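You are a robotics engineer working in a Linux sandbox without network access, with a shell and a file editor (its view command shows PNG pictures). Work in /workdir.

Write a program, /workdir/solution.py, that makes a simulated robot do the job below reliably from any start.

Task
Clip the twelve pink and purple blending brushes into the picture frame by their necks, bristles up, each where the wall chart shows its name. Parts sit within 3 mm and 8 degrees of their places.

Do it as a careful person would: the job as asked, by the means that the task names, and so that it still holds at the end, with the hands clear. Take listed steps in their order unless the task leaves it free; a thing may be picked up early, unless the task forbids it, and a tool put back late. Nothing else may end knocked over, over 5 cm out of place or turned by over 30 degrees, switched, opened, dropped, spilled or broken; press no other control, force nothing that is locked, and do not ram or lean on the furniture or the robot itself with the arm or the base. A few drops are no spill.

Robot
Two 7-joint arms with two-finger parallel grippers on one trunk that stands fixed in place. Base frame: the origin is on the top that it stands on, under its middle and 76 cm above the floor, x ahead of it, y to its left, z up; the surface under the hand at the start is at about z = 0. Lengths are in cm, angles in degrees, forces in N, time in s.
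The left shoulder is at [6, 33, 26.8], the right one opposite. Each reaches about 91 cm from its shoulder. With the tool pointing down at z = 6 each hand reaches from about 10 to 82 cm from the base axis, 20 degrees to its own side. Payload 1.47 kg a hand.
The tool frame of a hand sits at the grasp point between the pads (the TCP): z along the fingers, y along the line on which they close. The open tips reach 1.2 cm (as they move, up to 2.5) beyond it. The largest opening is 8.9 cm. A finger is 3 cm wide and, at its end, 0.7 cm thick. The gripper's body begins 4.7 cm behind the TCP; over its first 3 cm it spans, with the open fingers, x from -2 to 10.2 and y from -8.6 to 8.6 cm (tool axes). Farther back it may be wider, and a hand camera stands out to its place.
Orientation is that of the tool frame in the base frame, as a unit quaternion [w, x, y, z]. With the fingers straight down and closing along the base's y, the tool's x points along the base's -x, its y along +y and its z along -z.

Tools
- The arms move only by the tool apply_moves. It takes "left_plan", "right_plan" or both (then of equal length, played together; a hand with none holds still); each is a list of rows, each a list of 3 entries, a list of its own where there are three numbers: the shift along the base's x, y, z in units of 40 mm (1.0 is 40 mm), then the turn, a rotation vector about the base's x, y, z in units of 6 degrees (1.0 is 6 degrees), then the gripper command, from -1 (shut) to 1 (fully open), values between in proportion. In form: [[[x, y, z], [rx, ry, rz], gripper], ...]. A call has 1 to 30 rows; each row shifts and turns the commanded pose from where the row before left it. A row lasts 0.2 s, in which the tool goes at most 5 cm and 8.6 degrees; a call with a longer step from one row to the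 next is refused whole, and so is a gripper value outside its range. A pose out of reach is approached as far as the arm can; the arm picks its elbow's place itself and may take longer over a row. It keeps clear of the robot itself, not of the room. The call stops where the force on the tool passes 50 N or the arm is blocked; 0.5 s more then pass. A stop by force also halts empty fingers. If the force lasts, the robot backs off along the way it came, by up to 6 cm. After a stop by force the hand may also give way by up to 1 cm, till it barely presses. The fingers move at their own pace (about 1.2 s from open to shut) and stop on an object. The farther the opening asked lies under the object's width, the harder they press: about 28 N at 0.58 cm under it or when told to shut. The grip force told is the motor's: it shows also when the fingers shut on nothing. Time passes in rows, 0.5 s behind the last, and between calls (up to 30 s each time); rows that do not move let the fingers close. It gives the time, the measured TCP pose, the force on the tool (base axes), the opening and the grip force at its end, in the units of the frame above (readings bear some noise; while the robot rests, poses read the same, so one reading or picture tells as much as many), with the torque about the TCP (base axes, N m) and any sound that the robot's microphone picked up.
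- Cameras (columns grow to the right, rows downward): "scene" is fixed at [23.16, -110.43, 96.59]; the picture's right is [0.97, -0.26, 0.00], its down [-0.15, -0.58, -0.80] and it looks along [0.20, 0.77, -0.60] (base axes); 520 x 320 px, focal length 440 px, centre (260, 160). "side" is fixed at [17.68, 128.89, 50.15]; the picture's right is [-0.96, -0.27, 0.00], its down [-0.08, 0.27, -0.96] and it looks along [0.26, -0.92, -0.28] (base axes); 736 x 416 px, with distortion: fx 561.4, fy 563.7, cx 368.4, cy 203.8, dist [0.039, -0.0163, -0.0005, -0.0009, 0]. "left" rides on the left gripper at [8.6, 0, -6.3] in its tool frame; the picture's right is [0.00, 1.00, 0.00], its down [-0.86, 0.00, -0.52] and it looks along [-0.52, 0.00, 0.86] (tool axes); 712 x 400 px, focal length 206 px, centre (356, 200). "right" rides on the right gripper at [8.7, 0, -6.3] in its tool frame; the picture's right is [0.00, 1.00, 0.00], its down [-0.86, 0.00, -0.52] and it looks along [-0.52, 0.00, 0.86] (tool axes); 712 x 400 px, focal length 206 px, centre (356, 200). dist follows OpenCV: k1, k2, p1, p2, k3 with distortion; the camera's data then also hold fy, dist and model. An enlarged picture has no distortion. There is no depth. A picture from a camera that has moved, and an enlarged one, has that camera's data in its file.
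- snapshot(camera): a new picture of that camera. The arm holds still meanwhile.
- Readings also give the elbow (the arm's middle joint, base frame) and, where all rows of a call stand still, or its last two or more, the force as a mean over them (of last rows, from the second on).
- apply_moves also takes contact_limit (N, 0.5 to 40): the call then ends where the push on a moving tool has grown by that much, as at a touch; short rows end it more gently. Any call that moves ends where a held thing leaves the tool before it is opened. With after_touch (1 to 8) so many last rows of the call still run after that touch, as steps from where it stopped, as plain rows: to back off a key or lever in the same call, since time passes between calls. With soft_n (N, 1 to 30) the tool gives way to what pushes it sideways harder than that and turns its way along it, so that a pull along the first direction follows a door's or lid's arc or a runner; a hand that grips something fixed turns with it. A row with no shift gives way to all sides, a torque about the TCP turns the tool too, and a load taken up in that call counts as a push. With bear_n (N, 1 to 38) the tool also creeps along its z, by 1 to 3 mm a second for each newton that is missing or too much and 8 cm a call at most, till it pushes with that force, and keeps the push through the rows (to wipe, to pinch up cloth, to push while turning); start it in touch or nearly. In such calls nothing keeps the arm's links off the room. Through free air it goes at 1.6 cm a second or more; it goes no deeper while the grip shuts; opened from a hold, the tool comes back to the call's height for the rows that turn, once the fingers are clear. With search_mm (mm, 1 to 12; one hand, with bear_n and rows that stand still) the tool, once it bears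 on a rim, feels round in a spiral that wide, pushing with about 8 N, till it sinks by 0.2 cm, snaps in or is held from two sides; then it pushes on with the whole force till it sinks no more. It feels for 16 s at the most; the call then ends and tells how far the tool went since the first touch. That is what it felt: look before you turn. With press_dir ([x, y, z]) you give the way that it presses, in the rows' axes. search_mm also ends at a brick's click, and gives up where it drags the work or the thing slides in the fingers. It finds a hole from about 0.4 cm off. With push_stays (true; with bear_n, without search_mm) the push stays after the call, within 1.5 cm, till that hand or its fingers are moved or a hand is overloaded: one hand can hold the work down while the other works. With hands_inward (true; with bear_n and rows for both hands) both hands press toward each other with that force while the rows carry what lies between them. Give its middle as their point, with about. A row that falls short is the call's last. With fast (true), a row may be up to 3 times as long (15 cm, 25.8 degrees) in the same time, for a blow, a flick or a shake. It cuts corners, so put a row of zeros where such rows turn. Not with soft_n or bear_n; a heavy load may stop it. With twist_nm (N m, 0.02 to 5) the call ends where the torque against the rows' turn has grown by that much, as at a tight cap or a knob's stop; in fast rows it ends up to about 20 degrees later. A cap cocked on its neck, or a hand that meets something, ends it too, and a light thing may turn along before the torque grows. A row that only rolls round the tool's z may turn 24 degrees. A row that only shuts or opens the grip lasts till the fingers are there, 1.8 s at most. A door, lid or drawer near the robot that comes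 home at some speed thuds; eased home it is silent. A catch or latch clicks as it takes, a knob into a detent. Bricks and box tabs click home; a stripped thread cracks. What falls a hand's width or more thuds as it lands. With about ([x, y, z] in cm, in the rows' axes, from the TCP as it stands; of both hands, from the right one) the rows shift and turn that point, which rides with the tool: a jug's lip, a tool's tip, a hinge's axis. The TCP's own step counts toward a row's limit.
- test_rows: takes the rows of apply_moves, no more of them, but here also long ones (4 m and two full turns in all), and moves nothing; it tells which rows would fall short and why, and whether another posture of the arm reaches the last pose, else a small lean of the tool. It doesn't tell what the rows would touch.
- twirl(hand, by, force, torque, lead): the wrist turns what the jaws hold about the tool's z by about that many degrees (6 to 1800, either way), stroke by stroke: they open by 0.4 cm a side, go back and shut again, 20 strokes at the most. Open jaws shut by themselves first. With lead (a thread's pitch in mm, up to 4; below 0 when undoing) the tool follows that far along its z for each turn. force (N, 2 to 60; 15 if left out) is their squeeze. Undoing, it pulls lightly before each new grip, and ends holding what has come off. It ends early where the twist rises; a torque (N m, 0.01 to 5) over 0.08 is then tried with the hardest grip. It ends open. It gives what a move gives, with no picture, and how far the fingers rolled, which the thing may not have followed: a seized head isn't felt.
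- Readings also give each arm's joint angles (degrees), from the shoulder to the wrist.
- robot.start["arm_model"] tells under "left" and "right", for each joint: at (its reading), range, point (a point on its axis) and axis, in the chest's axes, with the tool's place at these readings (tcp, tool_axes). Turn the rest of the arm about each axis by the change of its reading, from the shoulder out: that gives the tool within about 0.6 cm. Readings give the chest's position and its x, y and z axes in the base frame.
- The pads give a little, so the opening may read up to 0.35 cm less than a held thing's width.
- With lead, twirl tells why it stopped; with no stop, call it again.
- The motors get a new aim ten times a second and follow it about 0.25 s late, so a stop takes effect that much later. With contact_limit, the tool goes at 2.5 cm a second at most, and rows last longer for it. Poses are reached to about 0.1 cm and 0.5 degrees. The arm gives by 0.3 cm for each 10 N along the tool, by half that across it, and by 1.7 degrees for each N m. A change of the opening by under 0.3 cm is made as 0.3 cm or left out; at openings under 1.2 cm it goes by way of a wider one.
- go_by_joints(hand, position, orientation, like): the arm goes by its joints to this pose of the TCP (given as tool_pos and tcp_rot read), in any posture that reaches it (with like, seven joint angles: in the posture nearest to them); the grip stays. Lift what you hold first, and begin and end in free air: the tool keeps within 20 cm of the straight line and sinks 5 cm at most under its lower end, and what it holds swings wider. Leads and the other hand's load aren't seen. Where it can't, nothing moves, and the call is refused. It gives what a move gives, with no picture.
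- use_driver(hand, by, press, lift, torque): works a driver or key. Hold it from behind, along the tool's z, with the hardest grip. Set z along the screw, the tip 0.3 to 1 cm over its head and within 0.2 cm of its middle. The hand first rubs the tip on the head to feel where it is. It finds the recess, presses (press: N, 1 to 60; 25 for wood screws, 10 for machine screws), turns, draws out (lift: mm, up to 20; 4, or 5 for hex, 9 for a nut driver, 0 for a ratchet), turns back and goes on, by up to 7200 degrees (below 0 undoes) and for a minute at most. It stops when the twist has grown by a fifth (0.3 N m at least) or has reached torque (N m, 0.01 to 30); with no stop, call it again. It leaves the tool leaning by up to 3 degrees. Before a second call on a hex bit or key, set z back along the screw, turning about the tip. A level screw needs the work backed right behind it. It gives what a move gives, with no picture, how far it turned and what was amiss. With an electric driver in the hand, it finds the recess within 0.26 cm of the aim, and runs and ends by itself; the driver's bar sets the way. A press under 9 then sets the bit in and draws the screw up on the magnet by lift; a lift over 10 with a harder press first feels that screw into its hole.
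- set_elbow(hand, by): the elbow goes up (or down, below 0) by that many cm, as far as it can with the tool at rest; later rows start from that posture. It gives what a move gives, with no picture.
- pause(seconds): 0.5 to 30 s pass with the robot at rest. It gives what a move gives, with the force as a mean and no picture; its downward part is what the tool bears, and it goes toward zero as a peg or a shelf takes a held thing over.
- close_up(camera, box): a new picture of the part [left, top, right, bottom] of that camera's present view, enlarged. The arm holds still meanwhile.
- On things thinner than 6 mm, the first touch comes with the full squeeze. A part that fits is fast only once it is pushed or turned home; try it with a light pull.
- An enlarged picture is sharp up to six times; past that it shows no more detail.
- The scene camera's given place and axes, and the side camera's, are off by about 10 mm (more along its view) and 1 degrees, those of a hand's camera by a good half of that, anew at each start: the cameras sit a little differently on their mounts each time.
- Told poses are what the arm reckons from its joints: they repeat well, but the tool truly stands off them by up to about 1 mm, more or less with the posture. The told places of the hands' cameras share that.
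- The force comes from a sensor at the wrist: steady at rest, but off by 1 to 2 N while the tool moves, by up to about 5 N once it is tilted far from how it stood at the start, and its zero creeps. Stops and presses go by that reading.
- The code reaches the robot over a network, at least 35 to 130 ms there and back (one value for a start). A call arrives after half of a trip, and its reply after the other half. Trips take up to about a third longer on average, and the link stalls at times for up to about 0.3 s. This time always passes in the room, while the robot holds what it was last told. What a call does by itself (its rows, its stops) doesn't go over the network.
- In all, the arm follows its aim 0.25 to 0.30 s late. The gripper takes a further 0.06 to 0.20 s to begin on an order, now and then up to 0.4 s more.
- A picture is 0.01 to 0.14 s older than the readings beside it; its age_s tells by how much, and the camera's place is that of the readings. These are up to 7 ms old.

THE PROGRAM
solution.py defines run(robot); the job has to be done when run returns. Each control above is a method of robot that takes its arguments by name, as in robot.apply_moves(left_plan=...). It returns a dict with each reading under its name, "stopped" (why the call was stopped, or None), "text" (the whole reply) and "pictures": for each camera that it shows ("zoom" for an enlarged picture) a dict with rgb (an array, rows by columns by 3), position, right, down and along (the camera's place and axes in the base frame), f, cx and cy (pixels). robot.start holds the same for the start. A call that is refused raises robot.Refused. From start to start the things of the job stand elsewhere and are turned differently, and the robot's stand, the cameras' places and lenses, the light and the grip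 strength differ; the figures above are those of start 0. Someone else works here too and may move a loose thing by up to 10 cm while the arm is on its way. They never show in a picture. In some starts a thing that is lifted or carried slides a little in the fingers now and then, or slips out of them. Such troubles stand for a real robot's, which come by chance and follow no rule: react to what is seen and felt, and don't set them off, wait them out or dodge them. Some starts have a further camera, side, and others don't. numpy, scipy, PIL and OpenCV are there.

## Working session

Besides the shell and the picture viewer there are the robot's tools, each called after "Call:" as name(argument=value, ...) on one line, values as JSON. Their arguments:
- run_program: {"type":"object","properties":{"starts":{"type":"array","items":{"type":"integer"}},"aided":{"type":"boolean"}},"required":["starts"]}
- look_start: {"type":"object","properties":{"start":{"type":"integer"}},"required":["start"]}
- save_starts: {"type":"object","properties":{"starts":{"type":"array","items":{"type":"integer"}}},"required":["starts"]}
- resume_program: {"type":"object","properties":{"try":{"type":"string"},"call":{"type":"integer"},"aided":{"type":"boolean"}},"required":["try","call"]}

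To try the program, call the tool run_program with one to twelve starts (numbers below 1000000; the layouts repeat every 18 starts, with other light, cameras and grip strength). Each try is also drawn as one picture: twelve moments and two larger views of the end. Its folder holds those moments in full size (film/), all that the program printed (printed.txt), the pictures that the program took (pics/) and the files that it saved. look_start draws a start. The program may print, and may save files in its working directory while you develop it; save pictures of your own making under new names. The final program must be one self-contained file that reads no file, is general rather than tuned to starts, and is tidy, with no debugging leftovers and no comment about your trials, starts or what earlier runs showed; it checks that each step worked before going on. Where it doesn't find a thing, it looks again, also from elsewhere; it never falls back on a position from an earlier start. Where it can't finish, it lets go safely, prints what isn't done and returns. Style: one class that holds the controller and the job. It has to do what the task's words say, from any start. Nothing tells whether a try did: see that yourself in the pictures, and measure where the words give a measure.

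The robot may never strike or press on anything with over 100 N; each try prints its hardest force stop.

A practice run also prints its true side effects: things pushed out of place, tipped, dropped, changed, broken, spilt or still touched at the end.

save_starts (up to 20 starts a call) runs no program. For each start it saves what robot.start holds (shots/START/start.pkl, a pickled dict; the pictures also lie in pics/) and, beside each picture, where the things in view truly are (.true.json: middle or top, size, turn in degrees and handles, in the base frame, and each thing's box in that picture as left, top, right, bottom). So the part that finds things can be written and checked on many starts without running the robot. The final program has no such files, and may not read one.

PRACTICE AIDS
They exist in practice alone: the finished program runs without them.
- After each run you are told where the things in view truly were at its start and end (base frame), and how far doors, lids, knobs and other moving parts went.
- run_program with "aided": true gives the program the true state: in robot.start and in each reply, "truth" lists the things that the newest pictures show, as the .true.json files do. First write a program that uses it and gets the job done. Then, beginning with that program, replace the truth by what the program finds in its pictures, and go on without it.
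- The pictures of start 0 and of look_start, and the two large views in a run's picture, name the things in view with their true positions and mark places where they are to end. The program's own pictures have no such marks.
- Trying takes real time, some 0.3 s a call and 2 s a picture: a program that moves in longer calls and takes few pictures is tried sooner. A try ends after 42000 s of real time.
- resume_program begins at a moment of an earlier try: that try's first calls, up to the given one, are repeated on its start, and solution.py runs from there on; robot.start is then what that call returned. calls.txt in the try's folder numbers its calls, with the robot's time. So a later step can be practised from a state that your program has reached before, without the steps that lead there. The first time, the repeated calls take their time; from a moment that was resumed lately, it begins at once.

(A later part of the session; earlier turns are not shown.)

```bash
cd /workdir; cat src/4_reading.py src/5_job.py
```

```text
    # ---------------------------------------------------------------- chart and labels

    def printed_area(self, view):
        """Points on the rays through the corners of the largest printed area in a view."""
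        pixels = np.dstack(np.indices(view.rgb.shape[:2])[::-1])
        rays = np.dstack([(pixels - view.centre) / view.f, np.ones(pixels.shape[:2])]) @ view.axes.T
        points = view.position + 25 * rays
        grey = cv2.GaussianBlur(view.rgb.min(-1).astype(np.float32), (0, 0), 0.8)
        ink = grey < 0.9 * cv2.morphologyEx(grey, cv2.MORPH_CLOSE, np.ones((9, 9), np.uint8))
        ink = (ink & self.visible(view, points, 0.3)).astype(np.uint8)
        lines = cv2.morphologyEx(ink, cv2.MORPH_OPEN, np.ones((1, 51), np.uint8))
        ink[cv2.dilate(lines, np.ones((5, 25), np.uint8)) > 0] = 0
        for step, size in ((cv2.MORPH_CLOSE, 21), (cv2.MORPH_OPEN, 31)):
            ink = cv2.morphologyEx(ink, step, np.ones((size, size), np.uint8))
        count, _, stats, _ = cv2.connectedComponentsWithStats(ink)
        if count < 2:
            return None
        left, top, width, height, _ = stats[1 + stats[1:, 4].argmax()]
        low, high = np.maximum([left - 10, top - 10], 0), np.minimum([left + width + 10, top + height + 10], PICTURE - 1)
        return points[[low[1], high[1]], [low[0], high[0]]]

    @staticmethod
    def chart_cells(view):
        """Upright pictures of the chart's twelve cells in reading order; None unless all of them show."""
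        image = np.ascontiguousarray(view.rgb[::-1, ::-1])
        grey = cv2.GaussianBlur(image.mean(-1).astype(np.float32), (0, 0), 0.7)
        shade = grey / np.maximum(cv2.morphologyEx(grey, cv2.MORPH_CLOSE, np.ones((7, 7), np.uint8)), 1)
        for level in (0.9, 0.93, 0.86, 0.95, 0.8):
            count, labels, stats, _ = cv2.connectedComponentsWithStats((shade > level).astype(np.uint8), None, 4)
            quads = []
            for k in np.flatnonzero((stats[:, 4] > 2500) & (stats[:, 3] > 1.4 * stats[:, 2])):
                hull = cv2.convexHull(np.argwhere(labels == k)[:, ::-1].astype(np.float32))[:, 0]
                quad = hull[(hull @ np.array([[-1, 1, 1, -1], [-1, -1, 1, 1]])).argmax(0)]
                whole = (quad > 1).all() and (quad < PICTURE - 2).all()
                if k and whole and cv2.contourArea(quad) > 0.88 * cv2.contourArea(hull):
                    quads.append(quad)
            areas = np.array([cv2.contourArea(quad) for quad in quads])
            if len(quads) == 12 and areas.min() > 0.5 * areas.max():
                quads.sort(key=lambda quad: quad[:, 1].mean())
                quads = [q for row in (quads[:6], quads[6:]) for q in sorted(row, key=lambda quad: quad[:, 0].mean())]
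                flat = np.float32([[3, 3], [157, 3], [157, 357], [3, 357]])
                return [cv2.warpPerspective(image, cv2.getPerspectiveTransform(quad, flat), (160, 360),
                                            flags=cv2.INTER_CUBIC).astype(np.float32) for quad in quads]
        return None

    @staticmethod
    def trimmed(ink):
        """One line of lettering, cut to its letters and scaled to a standard height."""
        rows = np.flatnonzero(ink.mean(1) > 0.35 * np.percentile(ink.mean(1), 80))
        ink = ink[rows[0]:rows[-1] + 1]
        columns = np.flatnonzero(ink.max(0) > 0.5)
        if len(columns) < 2:
            return np.zeros((LETTER, LETTER), np.float32)
        ink = ink[:, columns[0]:columns[-1] + 1]
        return cv2.resize(ink, (max(round(ink.shape[1] * LETTER / len(ink)), 1), LETTER), interpolation=cv2.INTER_AREA)

    def name_in(self, cell):
        """The name in a cell of the chart, set in one line."""
        white = np.median(np.r_[cell[20:220, 15:40], cell[20:220, 120:145]], (0, 1))
        dark = 1 - (cell / white).max(-1)[238:355, 4:156]
        ink = np.clip(dark / np.percentile(dark, 97), 0, 1)
        bands = np.flatnonzero(np.diff(np.r_[0, (ink[:, 6:-6] > 0.6).sum(1) > 5, 0])).reshape(-1, 2)
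        parts = []
        for top, bottom in bands[bands[:, 1] - bands[:, 0] > 10]:
            parts += [self.trimmed(ink[top:bottom]), np.zeros((LETTER, LETTER // 2), np.float32)]
        return np.hstack(parts[:-1]) if parts else None

    def lettering(self, view, pose):
        """The band along a brush's handle that has the most upright strokes, which is its label's lettering."""
        along, across = np.meshgrid(np.arange(-7.4, 0.4, 0.02), np.arange(0.7, -0.71, -0.02))
        width, thickness, middle = (np.interp(along, HANDLE[:, 0], HANDLE[:, k]) for k in (1, 2, 3))
        height = middle + thickness * np.sqrt(np.maximum(1 - (across / (width + 1e-6)) ** 2, 0))
        image = cv2.GaussianBlur(self.sample(view, to_base(pose, np.dstack([along, across, height]))), (0, 0), 0.6)
        ink = cv2.morphologyEx(image, cv2.MORPH_TOPHAT, np.ones((1, 25), np.uint8)).min(-1) * (np.abs(across) < width)
        rows, columns = np.indices(ink.shape)
        options = [self.pick(ink, np.dstack([columns, rows + lean * (columns - 170)]))
                   for lean in np.arange(-0.07, 0.071, 0.01)]
        strokes = np.array([np.sqrt(np.abs(np.diff(option)) + 0.5).mean(1) for option in options])
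        sums = np.cumsum(strokes, 1)
        merits = [(2 * (sums[:, 3 + size:-3] - sums[:, 3:-3 - size]) - (sums[:, 6 + size:] - sums[:, :-6 - size])
                   - (size - 6) * np.percentile(strokes, 20)) / np.sqrt(size) for size in range(18, 27)]
        size = int(np.argmax([merit.max() for merit in merits]))
        option, top = np.unravel_index(merits[size].argmax(), merits[size].shape)
        band = options[option][top + 4:top + 22 + size]
        return cv2.resize(band, (round(band.shape[1] * LETTER / len(band)), LETTER), interpolation=cv2.INTER_AREA)

    @staticmethod
    def likeness(label, name):
        """How well a name shows in a line of lettering, up to 1, with the widths of its letters left free."""
        def columns(line):
            line = cv2.GaussianBlur(np.pad(line, ((0, 0), (6, 6))), (0, 0), 1.0)
            patches = np.vstack([line[:, k:k + line.shape[1] - 8] for k in range(0, 9, 2)]).T
            patches = patches - patches.mean(1, keepdims=True)
            size = np.linalg.norm(patches, axis=1, keepdims=True)
            return patches / np.hypot(size, 0.1 * np.percentile(size, 80) + 1e-6)

        alike = columns(name) @ columns(label).T
        straight, stayed = np.zeros(alike.shape[1]), np.zeros(alike.shape[1])
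        for row in alike:
            before = np.r_[-1e3, -1e3, np.maximum(straight, stayed)]
            straight, stayed = row + np.maximum(before[1:-1], before[:-2] - 0.4), row + straight - 0.4
        return straight.max() / len(alike)

    # ---------------------------------------------------------------- frame and table

    def top_view(self, views):
        """A map of the table, each point taken from the view that sees it most steeply, as shares of its white."""
        image, steepest = np.zeros(TABLE.shape, np.float32), np.zeros(TABLE.shape[:2])
        for view in views:
            steep = -unit(TABLE - view.position)[..., 2] * self.visible(view, TABLE, 0.4)
            colours = self.sample(view, TABLE)
            seen = colours[steep > 0.6]
            white = np.median(seen[seen.sum(1) >= np.percentile(seen.sum(1), 50)], 0)
            take = steep > np.maximum(steepest, 0.5)
            image[take], steepest[take] = colours[take] / white, steep[take]
        return image

    def frame_in(self, view):
        """The rough pose of the frame's inside, a light rectangle ringed by black, in a view from high up."""
        top = self.top_view([view]).max(-1)
        light = np.where(top > 0, np.clip(6 * top - 2.7, -1, 1), 0).astype(np.float32)
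        depths = np.array([-0.7, -0.4, -0.15, 0.15, 0.4, 0.7])
        best = (-np.inf, None)
        for yaw in range(-44, 45, 2):
            cells = np.round(frame_edge(depths) @ turn([yaw, 0, 0]).T / CELL).astype(int) + 110
            kernel = np.zeros((221, 221), np.float32)
            np.add.at(kernel, (cells[..., 0], cells[..., 1]), -np.sign(depths)[:, None])
            score = cv2.filter2D(light, -1, kernel, borderType=cv2.BORDER_CONSTANT)
            if score.max() > best[0]:
                best = (score.max(), np.r_[TABLE[np.unravel_index(score.argmax(), score.shape)][:2], BACKING, yaw, 0, 0])
        return best[1]

    def fit_frame(self, view, frame):
        """Draws the frame's inner edge to where a view first turns dark. None if it doesn't lie there."""
        image = np.log(view.rgb.max(-1).astype(np.float32) + 12)
        edge, beyond = frame_edge([0, 1])
        normals, depths = beyond - edge, np.linspace(-1.5, 1.5, 121)
        rows = np.c_[normals[:, :2], np.radians(np.cross(edge, normals)[:, 2])]
        for reach in (1.2, 0.6, 0.4):
            lines = to_base(frame, edge[:, None] + normals[:, None] * depths[:, None])
            drop = cv2.filter2D(self.pick(image, self.project(view, lines)), -1, np.sign(np.r_[6:-7:-1])[None] / 6)
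            crest = (drop > 0.3) & (drop >= np.roll(drop, 1, 1)) & (drop >= np.roll(drop, -1, 1)) & (abs(depths) < reach)
            clear = crest.any(1) & self.visible(view, lines[:, ::30], 0.4).all(1)
            if min(clear[:100].sum(), clear[100:200].sum()) < 15:
                return None
            offsets = depths[crest.argmax(1)][clear]
            x, y, yaw = least_squares(lambda change: np.r_[rows[clear] @ change - offsets, 0.1 * change], np.zeros(3),
                                      loss='cauchy', f_scale=reach / 4).x
            frame = compose(frame, np.array([x, y, 0, yaw, 0, 0]))
        return frame if np.median(np.abs(offsets)) < 0.2 else None

    def room_in(self, top):
        """A map of how far each point of the table is from what wasn't seen, or lies on it and is no loose brush."""
        tints = self.tints(200 * top, 1.0)
        slope = np.linalg.norm(np.dstack(np.gradient(tints, axis=(0, 1))), axis=-1)
        bare = (slope < 0.04) & (top.min(-1) > 0.55) & (np.ptp(top, axis=-1) < 0.15)
        for brush in self.brushes:
            bare |= off_line(brush.pose, TABLE) < 2.4
        bare[[0, -1]] = bare[:, [0, -1]] = False
        return cv2.distanceTransform(bare.astype(np.uint8), cv2.DIST_L2, 5) * CELL

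    def floor_at(self, place):
        """The height of what a brush lies on at this place."""
        inside = self.frame is not None and (
            np.abs(to_local(self.frame, place)[:2]) < np.array(FRAME_INSIDE) / 2).all()
        return BACKING if inside else 0.0

    def on_frame(self, pose):
        return (np.abs(to_local(self.frame, np.r_[pose[:2], 0])[:2]) < np.array(FRAME_INSIDE) / 2 + RIM_WIDTH).all()

    def clip_near(self, view, pose, radius):
        """The pose of the clip that a view shows near this one, and the share of its edges that show."""
        normals = unit(np.cross(CLIP_DIRECTIONS, CLIP_POINTS - to_local(pose, view.position)))
        for reach, step, yaws in ((radius, 0.06, [0]), (0.08, 0.02, np.arange(-4, 4.1, 0.5))):
            span = np.arange(-reach, reach + step / 2, step)
            poses = pose + np.array(list(product(span, span, [0], yaws, [0], [0])))
            scores = self.edge_support(view, poses, CLIP_POINTS, normals, len(yaws) == 1).mean(1)
            pose = poses[scores.argmax()]
        return pose, scores.max()

    def align_frame(self, view, index, least):
        """Shifts the frame to where a view shows one of its clips. False if less than this share of the clip shows."""
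        expected = compose(self.frame, self.clips[index])
        clip, share = self.clip_near(view, expected, 1.2)
        if share > least:
            self.frame[:2] += clip[:2] - expected[:2]
        return share > least

    def clips_in(self, view, x):
        """The poses, in the frame's axes, of the clips that a view shows in a row about x, from left to right."""
        found = [self.clip_near(view, compose(self.frame, np.array([x, y, 0, 0, 0, 0])), 1.2) for y in range(-11, 12)]
        clips = []
        for pose, score in sorted(found, key=lambda clip: -clip[1]):
            clip = compose(invert(self.frame), pose)
            if score > 0.4 and all(abs(clip[1] - other[1]) > 2.5 for other in clips):
                clips.append(clip)
        return sorted(clips, key=lambda clip: -clip[1])
    # ---------------------------------------------------------------- getting to know the scene

    def read_chart(self):
        """Reads the twelve cells of the chart on the wall ahead."""
        for hand, x, y, z in (('right', 48, 2, 30), ('left', 48, 12, 30), ('right', 50, -8, 32), ('left', 42, 4, 34)):
            self.make_room(hand, np.array([x, y]))
            if not self.travel(hand, np.array([x, y, z, 0, -68, 0.0])):
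                continue
            area = self.printed_area(self.snapshot(hand))
            cells = None if area is None else self.chart_cells(self.close_up(hand, area))
            self.names = [self.name_in(cell) for cell in cells or []]
            if self.names and all(name is not None for name in self.names):
                return
        raise RuntimeError('the chart could not be read')

    def calibrate(self, hand):
        """Finds how a hand's camera sits on its mount, from views of its side of the table. Gives these views."""
        views, side = [], SIDE[hand]
        for shift in (0, -6, 6):
            self.make_room(hand, np.array([32, (28 + shift) * side]))
            for x, y, z, yaw, pitch in SURVEY:
                if self.travel(hand, np.array([x, (y + shift) * side, z, yaw * side, pitch, 0.0])):
                    views.append(self.snapshot(hand))
            mount = self.solve_mount(views)
            if mount is not None:
                self.mount[hand] = mount
                return [self.correct(view, mount) for view in views]
        raise RuntimeError(f'the {hand} camera could not be calibrated')

    def nearer_hand(self, place):
        return min(SIDE, key=lambda hand: np.linalg.norm(place[:2] - self.shoulder(hand)))

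    def find_frame(self, hand):
        """Looks for the frame from above. Gives the view."""
        places = [np.array([46.0, y]) for y in (4, -8, 16)]
        for place in places if self.frame is None else [self.frame] + places:
            view = self.look_at(hand, place, 38)
            frame = self.fit_frame(view, self.frame_in(view)) if view else None
            if frame is not None:
                self.frame = frame
                return view
        raise RuntimeError('the frame was not found')

    def find_clips(self):
        """Finds the two rows of six clips, each of which lies about where the necks of a row of brushes come."""
        hand = self.nearer_hand(self.frame)
        width = FRAME_INSIDE[1] / 2 - 1
        for x in NECK + np.array([1, -1]) * FRAME_INSIDE[0] / 4:
            for ahead, height in ((4, 18), (8, 20), (-3, 17), (2, 23)):
                view = self.look_at(hand, to_base(self.frame, [x + ahead, 0, 0]), height)
                frame = self.fit_frame(view, self.frame) if view else None
                if frame is None:
                    continue
                self.frame = frame
                view = self.close_up(hand, to_base(self.frame, corners([x - 3, x + 3], [-width, width], [0])))
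                row = self.clips_in(view, x)
                if len(row) == 6:
                    self.clips += row
                    break
            else:
                raise RuntimeError('the clips were not found')

    def read_label(self, view, pose):
        """How well the label of a brush at this pose matches each cell of the chart."""
        label = self.lettering(view, pose)
        return np.array([self.likeness(label, name) for name in self.names])

    def name_of(self, brush):
        """The cell of the chart whose name a brush's label gives; None if it gives none clearly."""
        if brush.reading is None:
            return None
        second, best = np.sort(brush.reading)[-2:]
        return int(brush.reading.argmax()) if best > min(self.legible, max(second + 0.13, 0.55)) else None

    def named(self, index):
        """The loose brush whose label gives the name in this cell of the chart."""
        brushes = [brush for brush in self.brushes if self.name_of(brush) == index]
        return max(brushes, key=lambda brush: brush.reading[index], default=None)

    def seated_pose(self, index):
        return compose(compose(self.frame, self.clips[index]), np.array([-NECK, SEAT, BRUSH_AXIS, 0, 0, 0]))

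    def note_brushes(self, view, place, radius):
        """Brings the list of loose brushes up to date with what a view shows about a place."""
        def shown(pose):
            axis = to_base(pose, grid(np.linspace(-7.5, 7.5, 7), [-1, 1], 0))
            return np.abs(pose[:2] - place[:2]).max() < radius and self.visible(view, axis).all()

        found = [brush for brush in self.brushes_in(view, place, radius) if shown(brush.pose) and not any(
            self.overlap(brush.pose, self.seated_pose(index)) for index in self.clipped)]
        for old, new in product(self.brushes, found):
            if same_place(old.pose, new.pose):
                new.reading, new.failed = old.reading, old.failed
        self.brushes = found + [old for old in self.brushes if not shown(old.pose) and not any(
            self.overlap(old.pose, new.pose) for new in found)]

    def look_around(self, place, height, radius=14):
        """Looks for brushes that lie flat about a place, and reads the labels of those that are new."""
        hand = self.nearer_hand(place)
        view = self.look_at(hand, place, height)
        if view is None:
            return None
        frame = self.fit_frame(view, self.frame) if self.on_frame(place) else None
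        self.frame = self.frame if frame is None else frame
        self.note_brushes(view, place, radius)
        for brush in self.brushes:
            if brush.reading is None and np.abs(brush.pose[:2] - place[:2]).max() < radius:
                label = to_base(brush.pose, corners([-7.5, 0.5], [-1, 1], [0.4]))
                if self.visible(view, label).all():
                    brush.reading = self.read_label(self.close_up(hand, label), brush.pose)
        return view

    def prepare(self):
        self.read_chart()
        views = self.calibrate('right') + self.calibrate('left')
        views.append(self.find_frame('right'))
        self.find_clips()
        for side, x in product(SIDE.values(), (-9, -25)):
            views.append(self.look_around(self.frame[:2] + [x, 31 * side], 28))
        self.free = self.room_in(self.top_view([view for view in views if view]))
        readings = [brush.reading for brush in self.brushes if brush.reading is not None]
        self.legible = max(0.84 * np.median(np.max(readings, 0)), 0.6) if readings else 0.64
        self.last_seen = [self.named(index) for index in range(len(self.clips))]

    # ---------------------------------------------------------------- looking for a brush

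    def follow(self, index, place, height):
        """Looks about a place for a clip's brush, and moves on till it lies flat in the middle of the view."""
        for _ in range(4):
            self.look_around(place, height)
            brush = self.named(index)
            if brush is None or (height < 25 and np.linalg.norm(brush.pose[:2] - place[:2]) < 3):
                return brush
            place, height = brush.pose, 22
        return None

    def examine(self, place, points, height, radius):
        """The brushes about a place, however they lie, from close-ups of these points from three sides."""
        hand, views = self.nearer_hand(place), []
        for offset in np.array([[2, 8, 0], [-6, 0, 0], [2, -8, 0]]) @ turn([self.bearing(hand, place), 0, 0]).T:
            if self.go_above(hand, place[:2] + offset[:2], height):
                views.append(self.close_up(hand, points))
        return self.tumbled_in(views, place, radius) if len(views) > 1 else []

    def lies_flat(self, pose):
        return abs(pose[2] - self.floor_at(pose[:3]) - BRUSH_AXIS) < 0.3 and abs(pose[4]) < 2 and abs(pose[5]) < 15

    def search(self, index, place):
        """Looks about a place for a clip's brush that may have tumbled, going by its colour if its label is hidden."""
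        def unlike(brush):
            change = brush.colour - self.last_seen[index].colour
            return np.linalg.norm(change - 0.6 * change.mean())

        def likely(brushes):
            others = [self.seated_pose(other) for other in self.clipped] + [
                brush.pose for brush in self.brushes if self.name_of(brush) not in (index, None)]
            brushes = [b for b in brushes if unlike(b) < 0.7 and not any(same_place(b.pose, pose) for pose in others)]
            return sorted(brushes, key=lambda brush: unlike(brush) - 2 * brush.quality)

        area = corners(place[0] + np.array([-15, 15]), place[1] + np.array([-15, 15]), [1])
        for rough in likely(self.examine(place, area, 24, 14))[:3]:
            for brush in likely(self.examine(rough.pose, around(rough.pose, 9.5, 4), 19, 3))[:1]:
                if self.lies_flat(brush.pose) or (self.at_clip(index, brush.pose) and abs(brush.pose[5]) < 30):
                    brush = self.follow(index, brush.pose, 22)
                if brush and brush.quality > 0.4:
                    same = [old for old in self.brushes if same_place(old.pose, brush.pose)]
                    brush.failed = [grasp for old in same for grasp in old.failed]
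                    self.brushes = without(self.brushes, *same) + [brush]
                    return brush
        return None

    def find(self, index, doubtful):
        """The brush that belongs in a clip, freshly seen, or None. If `doubtful`, it may no longer lie flat."""
        last = self.last_seen[index] = self.named(index) or self.last_seen[index]
        start = (last.pose if last else self.frame)[:2]
        brush = None if doubtful else self.follow(index, start, 22) or self.follow(index, start, 30)
        for other in self.brushes:
            if not brush and self.name_of(other) is None:
                other.reading = None
        places = corners([24, 38, 52], [-44, -22, 0, 22, 44], [0])[:, :2]
        for place in [start, *sorted(places, key=lambda place: np.linalg.norm(place - start))]:
            if not brush and last and np.linalg.norm(place - start) < 24:
                brush = self.search(index, place)
            brush = brush or self.follow(index, place, 30)
        self.last_seen[index] = brush or last
        return brush
```

```bash
cd /workdir; cat src/6_handling.py
```

```text
    # ---------------------------------------------------------------- taking and laying down

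    def obstacles(self, brush):
        """Points of the other brushes, the frame and the clips near a brush."""
        span = np.arange(-10, 10, 0.15)
        x, y, _ = to_local(self.frame, brush.pose[:3])
        frame = grid(x + span, y + span, 0.0).reshape(-1, 3)
        frame[:, 2] = rim_height(frame)
        for clip in self.clips:
            frame[(np.abs(frame[:, :2] - clip[:2] + [0, 0.1]) < [0.4, 1.0]).all(1), 2] = 1.0
        frame = frame[(np.abs(frame[:, :2]) < np.array(FRAME_INSIDE) / 2 + RIM_WIDTH).all(1)]
        others = [other.pose for other in without(self.brushes, brush)] + [self.seated_pose(k) for k in self.clipped]
        return np.vstack([to_base(self.frame, frame)] + [
            to_base(pose, SURFACE) for pose in others if np.linalg.norm(pose[:2] - brush.pose[:2]) < 18])

    def fingers_at(self, brush, grasp, obstacles):
        """For a grasp: the tool's pose, the opening, and the least room that this leaves beside a finger."""
        along, yaw, pitch = grasp
        middle = np.r_[to_base(brush.pose, [along, 0, 0]), brush.pose[3:5], 0]
        corner = turn([yaw, pitch, 0]) @ [1.5 * np.sign(pitch), 0, -FINGER_TIP]
        tips = TIP_HEIGHT - BRUSH_AXIS + OVER_RIM * (along > NECK and abs(brush.pose[5]) < 35)
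        tool = compose(middle, np.r_[[0, 0, tips] - corner, yaw, pitch, 0])

        def beside(points):
            x, y, z = to_local(tool, points).T
            near = (np.abs(x) < 1.65) & (z > -FINGER_TIP)
            return y[near], np.where(z[near] + FINGER_TIP > 1.3, 1.4, FINGER_THICKNESS)

        own, _ = beside(to_base(brush.pose, SURFACE))
        y, thickness = beside(obstacles)
        gaps = np.array([np.min((-y - thickness)[y <= 0], initial=9) + own.min(),
                         np.min((y - thickness)[y > 0], initial=9) - own.max()])
        low, high = np.array([own.min(), own.max()]) + np.clip(gaps / 2, 0.08, 0.45) * [-1, 1]
        return compose(tool, np.array([0, (low + high) / 2, 0, 0, 0, 0])), high - low, gaps.min() / 2

    def choose_grasp(self, hand, brush, grasps):
        """The handiest grasp in reach that is least like those that have failed on a brush as it lies, or None."""
        obstacles, options = self.obstacles(brush), []
        handy = 0 if 45 < -SIDE[hand] * brush.pose[5] < 135 else 180      # so that one pass turns it upright
        for grasp in grasps:
            tool, _, room = self.fingers_at(brush, grasp, obstacles)
            along, yaw, pitch = grasp
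            cost = 0.1 * abs(along - GRIP) if grasp in CLIPPING_GRASPS else (
                1 + 0.05 * abs(along) + 0.02 * abs(pitch) + 0.1 * (yaw != handy))
            cost += 2 * max(0.3 - room, 0) + 10 * (room < 0.1) + 20 * brush.failed.count(grasp)
            cost += sum(1 + (abs(pitch) == abs(failed[2])) for failed in brush.failed if abs(along - failed[0]) < 1.1)
            options.append((cost, grasp, tool))
        for margin, (_, grasp, tool) in product((1.5, 0), sorted(options, key=lambda option: option[0])):
            nearer = tool + np.r_[margin * unit(self.shoulder(hand) - tool[:2]), 0, 0, 0, 0]
            if self.reaches(hand, *self.route(hand, backed(tool, *VIEWING), CRUISE), tool, nearer):
                return grasp
        return None

    def look_closely(self, hand, brush):
        """Measures a brush, its neighbours and any clip by its neck from just above them."""
        view = self.close_up(hand, around(brush.pose, width=4))
        pose, quality = self.fit_level(view, brush.pose)
        require(quality > 0.25, 'the brush is no longer where it was')
        brush.pose = pose
        neck = to_local(self.frame, to_base(pose, [NECK, 0, 0]))
        distances = [np.linalg.norm(clip[:2] - neck[:2]) for clip in self.clips]
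        if min(distances) < 3.5:
            self.align_frame(view, int(np.argmin(distances)), 0.36)
        for other in without(self.brushes, brush):
            if np.linalg.norm(other.pose[:2] - pose[:2]) < 6:
                refined, quality = self.fit([view], other.pose, 0.15 * LEVEL)
                other.pose = refined if quality > 0.35 else other.pose

    def take(self, hand, brush, grasp):
        """Takes hold of a brush as it lies."""
        brush.failed.append(grasp)
        tool, self.grip[hand], _ = self.fingers_at(brush, grasp, self.obstacles(brush))
        require(self.travel(hand, backed(tool, *VIEWING)), 'the hand did not get above the brush')
        self.look_closely(hand, brush)
        tool, opening, _ = self.fingers_at(brush, grasp, self.obstacles(brush))
        if abs(opening - self.grip[hand]) > 0.3:
            self.set_grip(hand, opening)
        self.move(hand, backed(tool, 4.5), backed(tool, 1.6))
        if not self.move(hand, backed(tool, -0.35 * brush.tumbled), stride=0.2, contact_limit=3):
            self.move(hand, backed(self.pose(hand), 0.1))
        elif self.pose(hand)[2] > tool[2] + 0.06:
            self.move(hand, tool, contact_limit=3)
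        if self.pose(hand)[2] > tool[2] + 0.25 + 0.1 * brush.tumbled or not 0.3 < self.set_grip(hand, 0) < 2.8:
            self.set_grip(hand, opening)
            self.move(hand, backed(tool, 4.5))
            raise RuntimeError('the fingers did not get the brush')
        self.brushes = without(self.brushes, brush)
        brush.origin = np.r_[brush.pose[:2], brush.pose[2] - BRUSH_AXIS, brush.pose[3], 0, 0]
        self.note_hold(hand, brush, grasp)

    def note_hold(self, hand, brush, grasp):
        """Notes how a brush sits in the fingers, which have drawn it into line and turned it flat or on edge."""
        brush.hand, brush.grasp, brush.held = hand, grasp, compose(invert(self.pose(hand)), brush.pose)
        brush.held[[1, 3]] = 0, grasp[1]
        if brush.tumbled and grasp[0] < NECK:
            between = np.interp(grasp[0] + np.linspace(-1.5, 1.5, 7), HANDLE[:, 0], HANDLE[:, 1:3].sum(1)).max()
            on_edge, roll = self.now[hand + '_opening'] < between - 0.05, brush.held[5]
            brush.held[5] = np.copysign(90, roll) if on_edge else 180 * (abs(roll) > 90)
        brush.pose, self.carried = compose(self.pose(hand), brush.held), brush

    def lift(self, hand):
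        """Lifts the carried brush. Where it could catch on the frame and lever it, the other hand lets go of that."""
        if self.on_frame(self.carried.pose):
            self.release_frame(OTHER[hand])
        return self.rise(hand, CARRY)

    def let_go(self, hand):
        """Opens just wide enough to free the carried brush, and backs off."""
        brush, self.carried = self.carried, None
        brush.reading, brush.failed = None, []
        self.brushes.append(brush)
        self.set_grip(hand, max(self.now[hand + '_opening'] + 0.7, 1.8))
        self.move(hand, backed(self.pose(hand), 3.5), backed(self.pose(hand), *VIEWING), stride=2.0)

    def free_spots(self, hand, side):
        """Poses for the carried brush on the bare table, the handiest first.

        With a side other than 0 they are in reach of the hand on that side, and if possible on that side of the frame.
        """
        spots = corners(np.arange(16, 62, 2), np.arange(-56, 57), [-90, -45, -20, 0, 20, 45, 90])
        middles, ways = spots[:, :1] + 1j * spots[:, 1:2], np.exp(1j * np.radians(spots[:, 2:]))
        lines = middles + ways * np.linspace(-6.5, 6.5, 7)
        lines = np.dstack([lines.real, lines.imag, np.zeros(lines.shape)])
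        in_frame = to_local(self.frame, lines)[..., :2]
        room = np.min([self.pick(self.free, (lines - TABLE[0, 0])[..., 1::-1] / CELL),
                       (np.abs(in_frame) - np.array(FRAME_INSIDE) / 2).max(-1) - RIM_WIDTH,
                       *(off_line(other.pose, lines) - 1.2 for other in self.brushes)], (0, 2))
        grasps = middles + ways * [GRIP, self.carried.grasp[0]]
        reach = {name: np.abs(grasps - complex(*self.shoulder(name))) for name in SIDE}
        nearest = np.min([np.abs(grasps), *reach.values()], (0, 2))       # to the trunk and the shoulders
        cost = (np.linalg.norm(spots[:, :2] - self.carried.pose[:2], axis=1) + 0.05 * np.abs(spots[:, 2])
                + 15 * np.maximum(3.2 - room, 0) + 5 * np.maximum(28 - nearest, 0)
                + 2 * np.maximum(reach[hand].max(1) - 58, 0) + 30 * (side * in_frame[:, 3, 1] < 3 * abs(side)))
        good = (room > 2.2) & (nearest > 22) & (reach[hand].max(1) < 68)
        if side:
            good &= reach['left' if side > 0 else 'right'][:, 0] < SPAN - 2
        chosen = []
        for x, y, yaw in spots[good][cost[good].argsort()]:
            if len(chosen) < 5 and all(np.hypot(x - other[0], y - other[1]) > 4 for other in chosen):
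                chosen.append(np.array([x, y, 0, yaw, 0, 0]))
        return chosen

    def tool_over(self, spot):
        """The tool's pose that sets the carried brush down on a spot, as flat and upright as the hand can lean."""
        held = self.carried.held
        tool = compose(spot + [0, 0, 0, 0, 0, held[5] * (abs(held[5]) > 20)], invert(held))
        tool[4:] = np.clip(tool[4:], [-25, -20], [55, 20])
        tips = corners([-1.5, 1.5], [-1.7, 1.7], [-FINGER_TIP])
        return raised(tool, spot[2] + tool[2] - to_base(tool, np.r_[to_base(held, SURFACE), tips])[:, 2].min())

    def lay_down(self, hand, index):
        """Lays the carried brush on a free spot for the hand that is to clip it, or failing that wherever it can."""
        side = self.side_of(index) * (abs(self.carried.held[5]) < 45)
        spots = self.free_spots(hand, side) + self.free_spots(hand, 0) + [self.carried.origin]
        for direct, spot in product((True, False), spots) if self.lift(hand) else []:
            tool = self.tool_over(spot)
            above = raised(tool, tool[2] + 3)
            self.make_room(hand, spot)
            if direct and not self.reaches(hand, *self.route(hand, above, CARRY), tool):
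                continue
            if self.travel(hand, above, CARRY):
                self.move(hand, raised(tool, tool[2] - 0.3), stride=0.3, contact_limit=4)
                if self.pose(hand)[2] < tool[2] + 1.2:
                    return self.let_go(hand)
        return self.set_down_here()

    def set_down_here(self):
        """Lowers the carried brush until it touches something, and lets go of it."""
        hand = self.carried.hand
        self.move(hand, raised(self.pose(hand), FINGER_TIP), stride=0.3, contact_limit=4)
        self.let_go(hand)

    def pass_over(self, giver):
        """Turns the carried brush by a quarter or a half turn, by passing it between hands that lean to each other."""
        taker, brush = OTHER[giver], self.carried
        along, yaw, _ = brush.grasp
        grasp = (along + 4.7 if along <= -3 else min(GRIP, along - 4.5), yaw, 0)
        lean = 90 if abs(brush.held[5]) > 135 else 50
        upright = {hand: np.array([MEETING[0], 16 * SIDE[hand], MEETING[1], 180, 0, 0]) for hand in SIDE}
        leaning = {hand: upright[hand] + np.array([0, -6, 0, 0, 0, lean]) * SIDE[hand] for hand in SIDE}
        require(self.lift(giver), 'the brush could not be lifted')
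        self.release_frame(taker)
        self.grip[taker] = 4.5
        for hand in (taker, giver):
            self.make_room(hand, upright[hand] + [0, 14 * SIDE[hand], 0, 0, 0, 0])
            require(self.travel(hand, upright[hand]), 'the hands did not get to each other')
        try:
            require(self.move(giver, leaning[giver], backed(leaning[giver], -8)), 'the brush could not be held out')
            tool = backed(np.r_[to_base(brush.pose, [grasp[0], 0, 0]), leaning[taker][3:]], FINGER_TIP - 0.8)
            require(self.move(taker, backed(tool, 8), backed(tool, 3)) and self.move(taker, tool, contact_limit=4)
                    and self.set_grip(taker, 0) > 0.3, 'the other hand did not get the brush')
            self.note_hold(taker, brush, grasp)
        finally:
            holder = brush.hand
            self.set_grip(OTHER[holder], 4.5)
            for hand in (OTHER[holder], holder):
                self.move(hand, backed(self.pose(hand), 6), upright[hand])

    # ---------------------------------------------------------------- holding the frame

    def hold_frame(self, hand, index):
        """Presses the rim down on this hand's side, in line with a clip, so that clipping won't shove the frame."""
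        if self.holder == (hand, index // 6) and self.now[hand + '_force'][2] > 0.6 * HOLD_DOWN:
            return
        self.find_frame(hand)
        side = SIDE[hand]
        spot = compose(self.frame, np.array([self.clips[index][0], side * (FRAME_INSIDE[1] / 2 + 2.2),
                                             RIM - BACKING + FINGER_TIP, -90 * side, min(-12 * side, 0), 0]))
        self.grip[hand] = 0.0
        require(self.travel(hand, raised(spot, spot[2] + 1.5)), 'the hand did not get above the rim')
        self.holder = (hand, index // 6)
        self.move(hand, raised(spot, spot[2] - 1.2), stride=0.2, contact_limit=3)
        require(abs(self.pose(hand)[2] - spot[2]) < 0.9, 'the rim was not felt')
        way = unit(np.r_[0.3 * unit(self.shoulder(hand) - spot[:2]), -1])       # the arm gives outward as it presses
        self.call('apply_moves', **{hand + '_plan': [self.row(hand)] * 4}, bear_n=HOLD_DOWN, push_stays=True,
                  press_dir=way.tolist())
        require(self.now[hand + '_force'][2] > 0.6 * HOLD_DOWN, 'the frame is not held')

    def release_frame(self, hand):
        if self.holder and self.holder[0] == hand:
            self.holder = None
            self.rise(hand, CRUISE)

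    # ---------------------------------------------------------------- clipping

    def neck_error(self, index, pose):
        """How far a brush at this pose is from sitting in a clip: along, across, in height and in yaw."""
        clip = compose(self.frame, self.clips[index])
        neck = to_local(clip, to_base(pose, [NECK, 0, 0])) - [0, SEAT, BRUSH_AXIS]
        return np.r_[neck, wrap(pose[3] - clip[3])]

    def is_seated(self, index, pose, slack):
        along, across, _, yaw = self.neck_error(index, pose)
        return np.hypot(along, across) < slack and abs(yaw) < 15 * slack

    def at_clip(self, index, pose):
        """Whether a brush at this pose has its neck under a clip's tongue, so that it must not be lifted."""
        along, across, height, yaw = self.neck_error(index, pose)
        return -1.2 < along < 3.5 and -1.6 < across < 0.6 and height < 0.6 and abs(yaw) < 40

    def tool_for_neck(self, index, across):
        """The tool's pose that has the carried brush's neck lowest at this place across a clip.

        Near the rim the brush is tilted, so that it and the fingertips just clear the slope.
        """
        brush, clip = self.carried, self.clips[index]
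        outside = self.now[brush.hand + '_opening'] / 2 + FINGER_THICKNESS + 0.05
        tips = to_local(brush.held, corners([-1.5, 1.5], [-outside, -1, 1, outside], [-FINGER_TIP - 0.05]))
        points = np.r_[SURFACE[SURFACE[:, 2] < 0.3][::3], tips] - [NECK, 0, 0]
        neck, tilts = to_base(clip, [0, across, 0]), corners([0, -2, -4], np.arange(0, 5), np.arange(0, -21, -2))
        angles = tilts + [0.7 * clip[3], 0, 0]
        placed = points @ turn(angles).transpose(0, 2, 1) + neck
        heights = (rim_height(placed) - placed[..., 2]).max(1) + 0.04
        best = (heights + np.abs(tilts) @ [0.02, 0.02, 0.004]).argmin()
        pose = compose(np.r_[neck[:2], heights[best], angles[best]], np.array([-NECK, 0, 0, 0, 0, 0]))
        return compose(compose(self.frame, pose), invert(brush.held))

    def sight(self, hand, index, brush):
        """Measures a brush and its clip in one picture, and shifts the frame with the clip. Gives how well it fits."""
        view = self.close_up(hand, around(brush.pose, width=4))
        if not self.align_frame(view, index, 0.24):
            self.release_frame(OTHER[hand])
            raise RuntimeError('the clip is not where it was')
        pose, quality = self.fit([view], brush.pose, LEVEL)
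        if quality < 0.4:
            other, better = self.fit_level(view, brush.pose, 4.5)
            pose, quality = (other, better) if better > quality + 0.05 else (pose, quality)
        require(quality > 0.2, 'the brush does not sit as it should')
        along = to_local(pose, brush.pose[:3])[0]
        if brush is self.carried:
            # The fingers hide much of the handle, so a small shift along it is more likely an error of the fit.
            pose = compose(pose, np.array([along * (abs(along) < 0.5), 0, 0, 0, 0, 0]))
            brush.held = compose(invert(self.pose(hand)), pose)
        brush.pose = pose
        require(abs(along) < 0.9, 'the brush has shifted along its length')
        return quality

    def feel_neck(self, hand, index):
        """Touches the top of the tongue with the neck, which tells how far the brush has tipped in the fingers."""
        brush, tool = self.carried, self.tool_for_neck(index, 0.25)
        height = tool[2] + ON_TONGUE
        self.move(hand, raised(tool, height + 1.8))
        self.move(hand, raised(tool, height - 0.5), stride=0.15, contact_limit=2.5)
        tip = np.degrees((self.pose(hand)[2] - height) / (NECK - brush.grasp[0]))
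        require(-4.5 < tip < 11, 'the brush has tipped too far in the fingers')
        brush.held = compose(brush.held, about(np.array([brush.grasp[0], 0, 0]), [0, max(tip, -1.5), 0]))

    def bring_to_clip(self, hand, index):
        """Carries the brush to its clip, and holds it just over the place before the mouth."""
        require(self.now[hand + '_opening'] > 1.6, 'the brush does not lie flat in the fingers')
        require(self.lift(hand), 'the brush could not be lifted')
        self.hold_frame(OTHER[hand], index)
        hover = self.tool_for_neck(index, MOUTH) + [0, -0.7, 3, 0, 0, 0]
        require(self.travel(hand, hover, CARRY), 'the hand did not get above the clip')
        self.sight(hand, index, self.carried)
        self.feel_neck(hand, index)
        here, mouth = self.pose(hand), self.tool_for_neck(index, MOUTH)
        clear = max(here[2], mouth[2]) + 0.8
        self.move(hand, raised(here, clear), raised(mouth, clear), stride=1.0)

    def across(self, index):
        """The place across a clip that the neck of the carried brush has reached."""
        return SEAT + self.neck_error(index, self.carried.pose)[1]

    def push_in(self, hand, index, lower=0.0):
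        """Pushes the neck toward its seat, passing the lip this much lower than reckoned. False if it goes too hard."""
        stops = [stop for stop in (MOUTH, -1.45, -1.2, -0.8, -0.4) if stop > self.across(index) - 0.2] + [SEAT + 0.03]
        path = [backed(self.tool_for_neck(index, stop), np.interp(stop, [-1.4, -0.4], [-lower, 0])) for stop in stops]
        self.move(hand, *path, stride=0.15, contact_limit=12)
        easy = not self.now['stopped'] and np.linalg.norm(self.now[hand + '_force'][:2]) < 11
        self.sight(hand, index, self.carried)
        return easy

    def pass_lip(self, hand, index):
        """Rests the brush before the mouth and pushes it in. If the neck catches on the lip, rests it more firmly."""
        for force in (2, 4, 6):
            mouth = self.tool_for_neck(index, MOUTH)
            self.move(hand, raised(mouth, mouth[2] + 0.25), stride=0.3, contact_limit=4)
            self.move(hand, raised(mouth, mouth[2] - 0.35), stride=0.1, contact_limit=force)
            lower = mouth[2] - self.pose(hand)[2]
            require(lower > -0.25, 'something is in the way before the clip')
            self.sight(hand, index, self.carried)
            self.push_in(hand, index, lower + 0.025 * force)
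            if self.across(index) > UNDER_LIP:
                return
        self.move(hand, self.tool_for_neck(index, MOUTH), stride=0.3)
        raise RuntimeError('the neck does not go under the tongue')

    def seat(self, hand, index, at_clip):
        """Slides the neck of the carried brush under the tongue until it is seen to sit in its place, and lets go.

        If that fails with the neck still clear of the clip, the brush stays in hand.
        """
        try:
            if at_clip:
                self.sight(hand, index, self.carried)
            if self.across(index) < UNDER_LIP:
                self.pass_lip(hand, index)
            for _ in range(5):
                if self.is_seated(index, self.carried.pose, 0.14) or not self.push_in(hand, index):
                    break
        finally:
            if self.carried and self.across(index) > MOUTH + 0.25:
                self.let_go(hand)

    def inspect(self, hand, index, slack):
        """Looks at a brush that has been let go in a clip. It counts as clipped only if it sits in its place."""
        brush = self.last_seen[index]
        brush.pose = np.r_[brush.pose[:2], BACKING + BRUSH_AXIS, brush.pose[3], 0, 0]
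        self.clipped.discard(index)
        self.brushes = without(self.brushes, brush) + [brush]
        seen = self.sight(hand, index, brush) > 0.3
        require(seen and self.is_seated(index, brush.pose, slack), 'the brush does not sit in its place')
        self.brushes = without(self.brushes, brush)
        self.clipped.add(index)

    # ---------------------------------------------------------------- the job

    def hand_at(self, place):
        """The hand on whose side of the frame's middle a place is."""
        return 'left' if to_local(self.frame, place[:3])[1] > 0 else 'right'

    def side_of(self, index):
        """The side whose hand has to fill a clip so that the other has room to hold the frame; 0 if either can."""
        y = self.clips[index][1] + (MOUTH + SEAT) / 2
        return int(np.sign(y)) if abs(y) > 5 else 0

    def advance(self, index, brush):
        """Clips a brush in if it lies handy for that, or else lays it so that it does."""
        nearer, at_clip = self.hand_at(brush.pose), self.at_clip(index, brush.pose)
        can_clip = {hand: SIDE[hand] != -self.side_of(index) and not brush.tumbled for hand in SIDE}
        within = {hand: np.linalg.norm(to_base(brush.pose, [GRIP, 0, 0])[:2] - self.shoulder(hand)) < SPAN
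                  for hand in SIDE}
        grasps = OTHER_GRASPS if brush.tumbled else CLIPPING_GRASPS + (NUDGING_GRASPS if at_clip else OTHER_GRASPS)
        for hand in sorted((nearer, OTHER[nearer]), key=lambda hand: not (can_clip[hand] and within[hand])):
            if at_clip or (can_clip[hand] and hand == nearer and not self.on_frame(brush.pose)):
                self.hold_frame(OTHER[hand], index)
            else:
                self.make_room(hand, brush.pose)
            grasp = self.choose_grasp(hand, brush, grasps)
            if grasp:
                break
        require(grasp, 'the brush is out of reach')
        self.take(hand, brush, grasp)
        if can_clip[hand] and (at_clip or grasp in CLIPPING_GRASPS):
            if not at_clip:
                self.bring_to_clip(hand, index)
            self.seat(hand, index, at_clip)
            self.inspect(hand, index, 0.26)
        else:
            if at_clip:
                out = turn(self.frame[3:]) @ [0, MOUTH - 0.5 - self.across(index), 0.4]
                self.move(hand, self.pose(hand) + np.r_[out, 0, 0, 0], stride=0.2, contact_limit=10)
            for _ in range(2):
                if abs(brush.held[5]) > 45 and brush.grasp[2] == 0:
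                    self.pass_over(brush.hand)
            self.lay_down(brush.hand, index)

    def fill(self, index):
        """Works at one clip until its brush sits in it, or some attempts have gone by. True if nothing went wrong."""
        smooth, doubtful = True, False
        for _ in range(7):
            try:
                brush = self.find(index, doubtful)
                if brush is None:
                    print(f'Clip {index + 1}: its brush was not found.')
                    break
                self.advance(index, brush)
                doubtful = abs(brush.pose[5]) > 20
            except (RuntimeError, self.robot.Refused) as trouble:
                print(f'Clip {index + 1}: {trouble}.')
                smooth, doubtful = False, True
            if self.carried:
                self.attempt('Laying the brush down', self.lay_down, self.carried.hand, index)
            if index in self.clipped:
                return smooth
        return False

    def check_all(self):
        """Looks closely at each of the clipped brushes once more."""
        hand = self.nearer_hand(self.frame)
        self.find_frame(hand)
        for index in sorted(self.clipped):
            pose = self.last_seen[index].pose = self.seated_pose(index)
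            tool = compose(pose, np.array([GRIP, 0, FINGER_TIP - BRUSH_AXIS, 180, 0, 0]))
            self.make_room(hand, pose)
            require(self.travel(hand, backed(tool, *VIEWING)), 'the frame could not be looked over')
            self.attempt(f'Clip {index + 1}', self.inspect, hand, index, 0.3)

    def do_job(self):
        """Fills each row from left to right, so that the room before each mouth is free, with few changes of hands."""
        self.prepare()
        rounds, hand = [0] * len(self.clips), 'left'

        def hand_for(index):
            brush = self.named(index)
            return self.hand_at(brush.pose) if brush else None

        def next_clips():
            rows = [[k for k in range(first, first + 6) if k not in self.clipped and rounds[k] < 3] for first in (0, 6)]
            return [row[0] for row in rows if row]

        while next_clips():
            index = min(next_clips(), key=lambda index: (rounds[index], hand_for(index) != hand))
            hand = hand_for(index)
            rounds[index] += 1
            if not self.fill(index) or not next_clips():
                self.attempt('Looking over the frame', self.check_all)

    def attempt(self, topic, step, *arguments, **options):
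        """Takes a step, and tells what went wrong if it fails."""
        try:
            step(*arguments, **options)
        except (RuntimeError, self.robot.Refused) as trouble:
            print(f'{topic}: {trouble}.')

    def run(self):
        self.attempt('Stopped early', self.do_job)
        if self.carried:
            self.attempt('Letting go', self.set_down_here)
        for hand in SIDE:
            self.attempt(f'The {hand} hand is not clear', self.park, hand)
        missing = [index + 1 for index in range(12) if index not in self.clipped]
        print(f'Not done: clips {missing}.' if missing else 'All twelve brushes are clipped in.')
```

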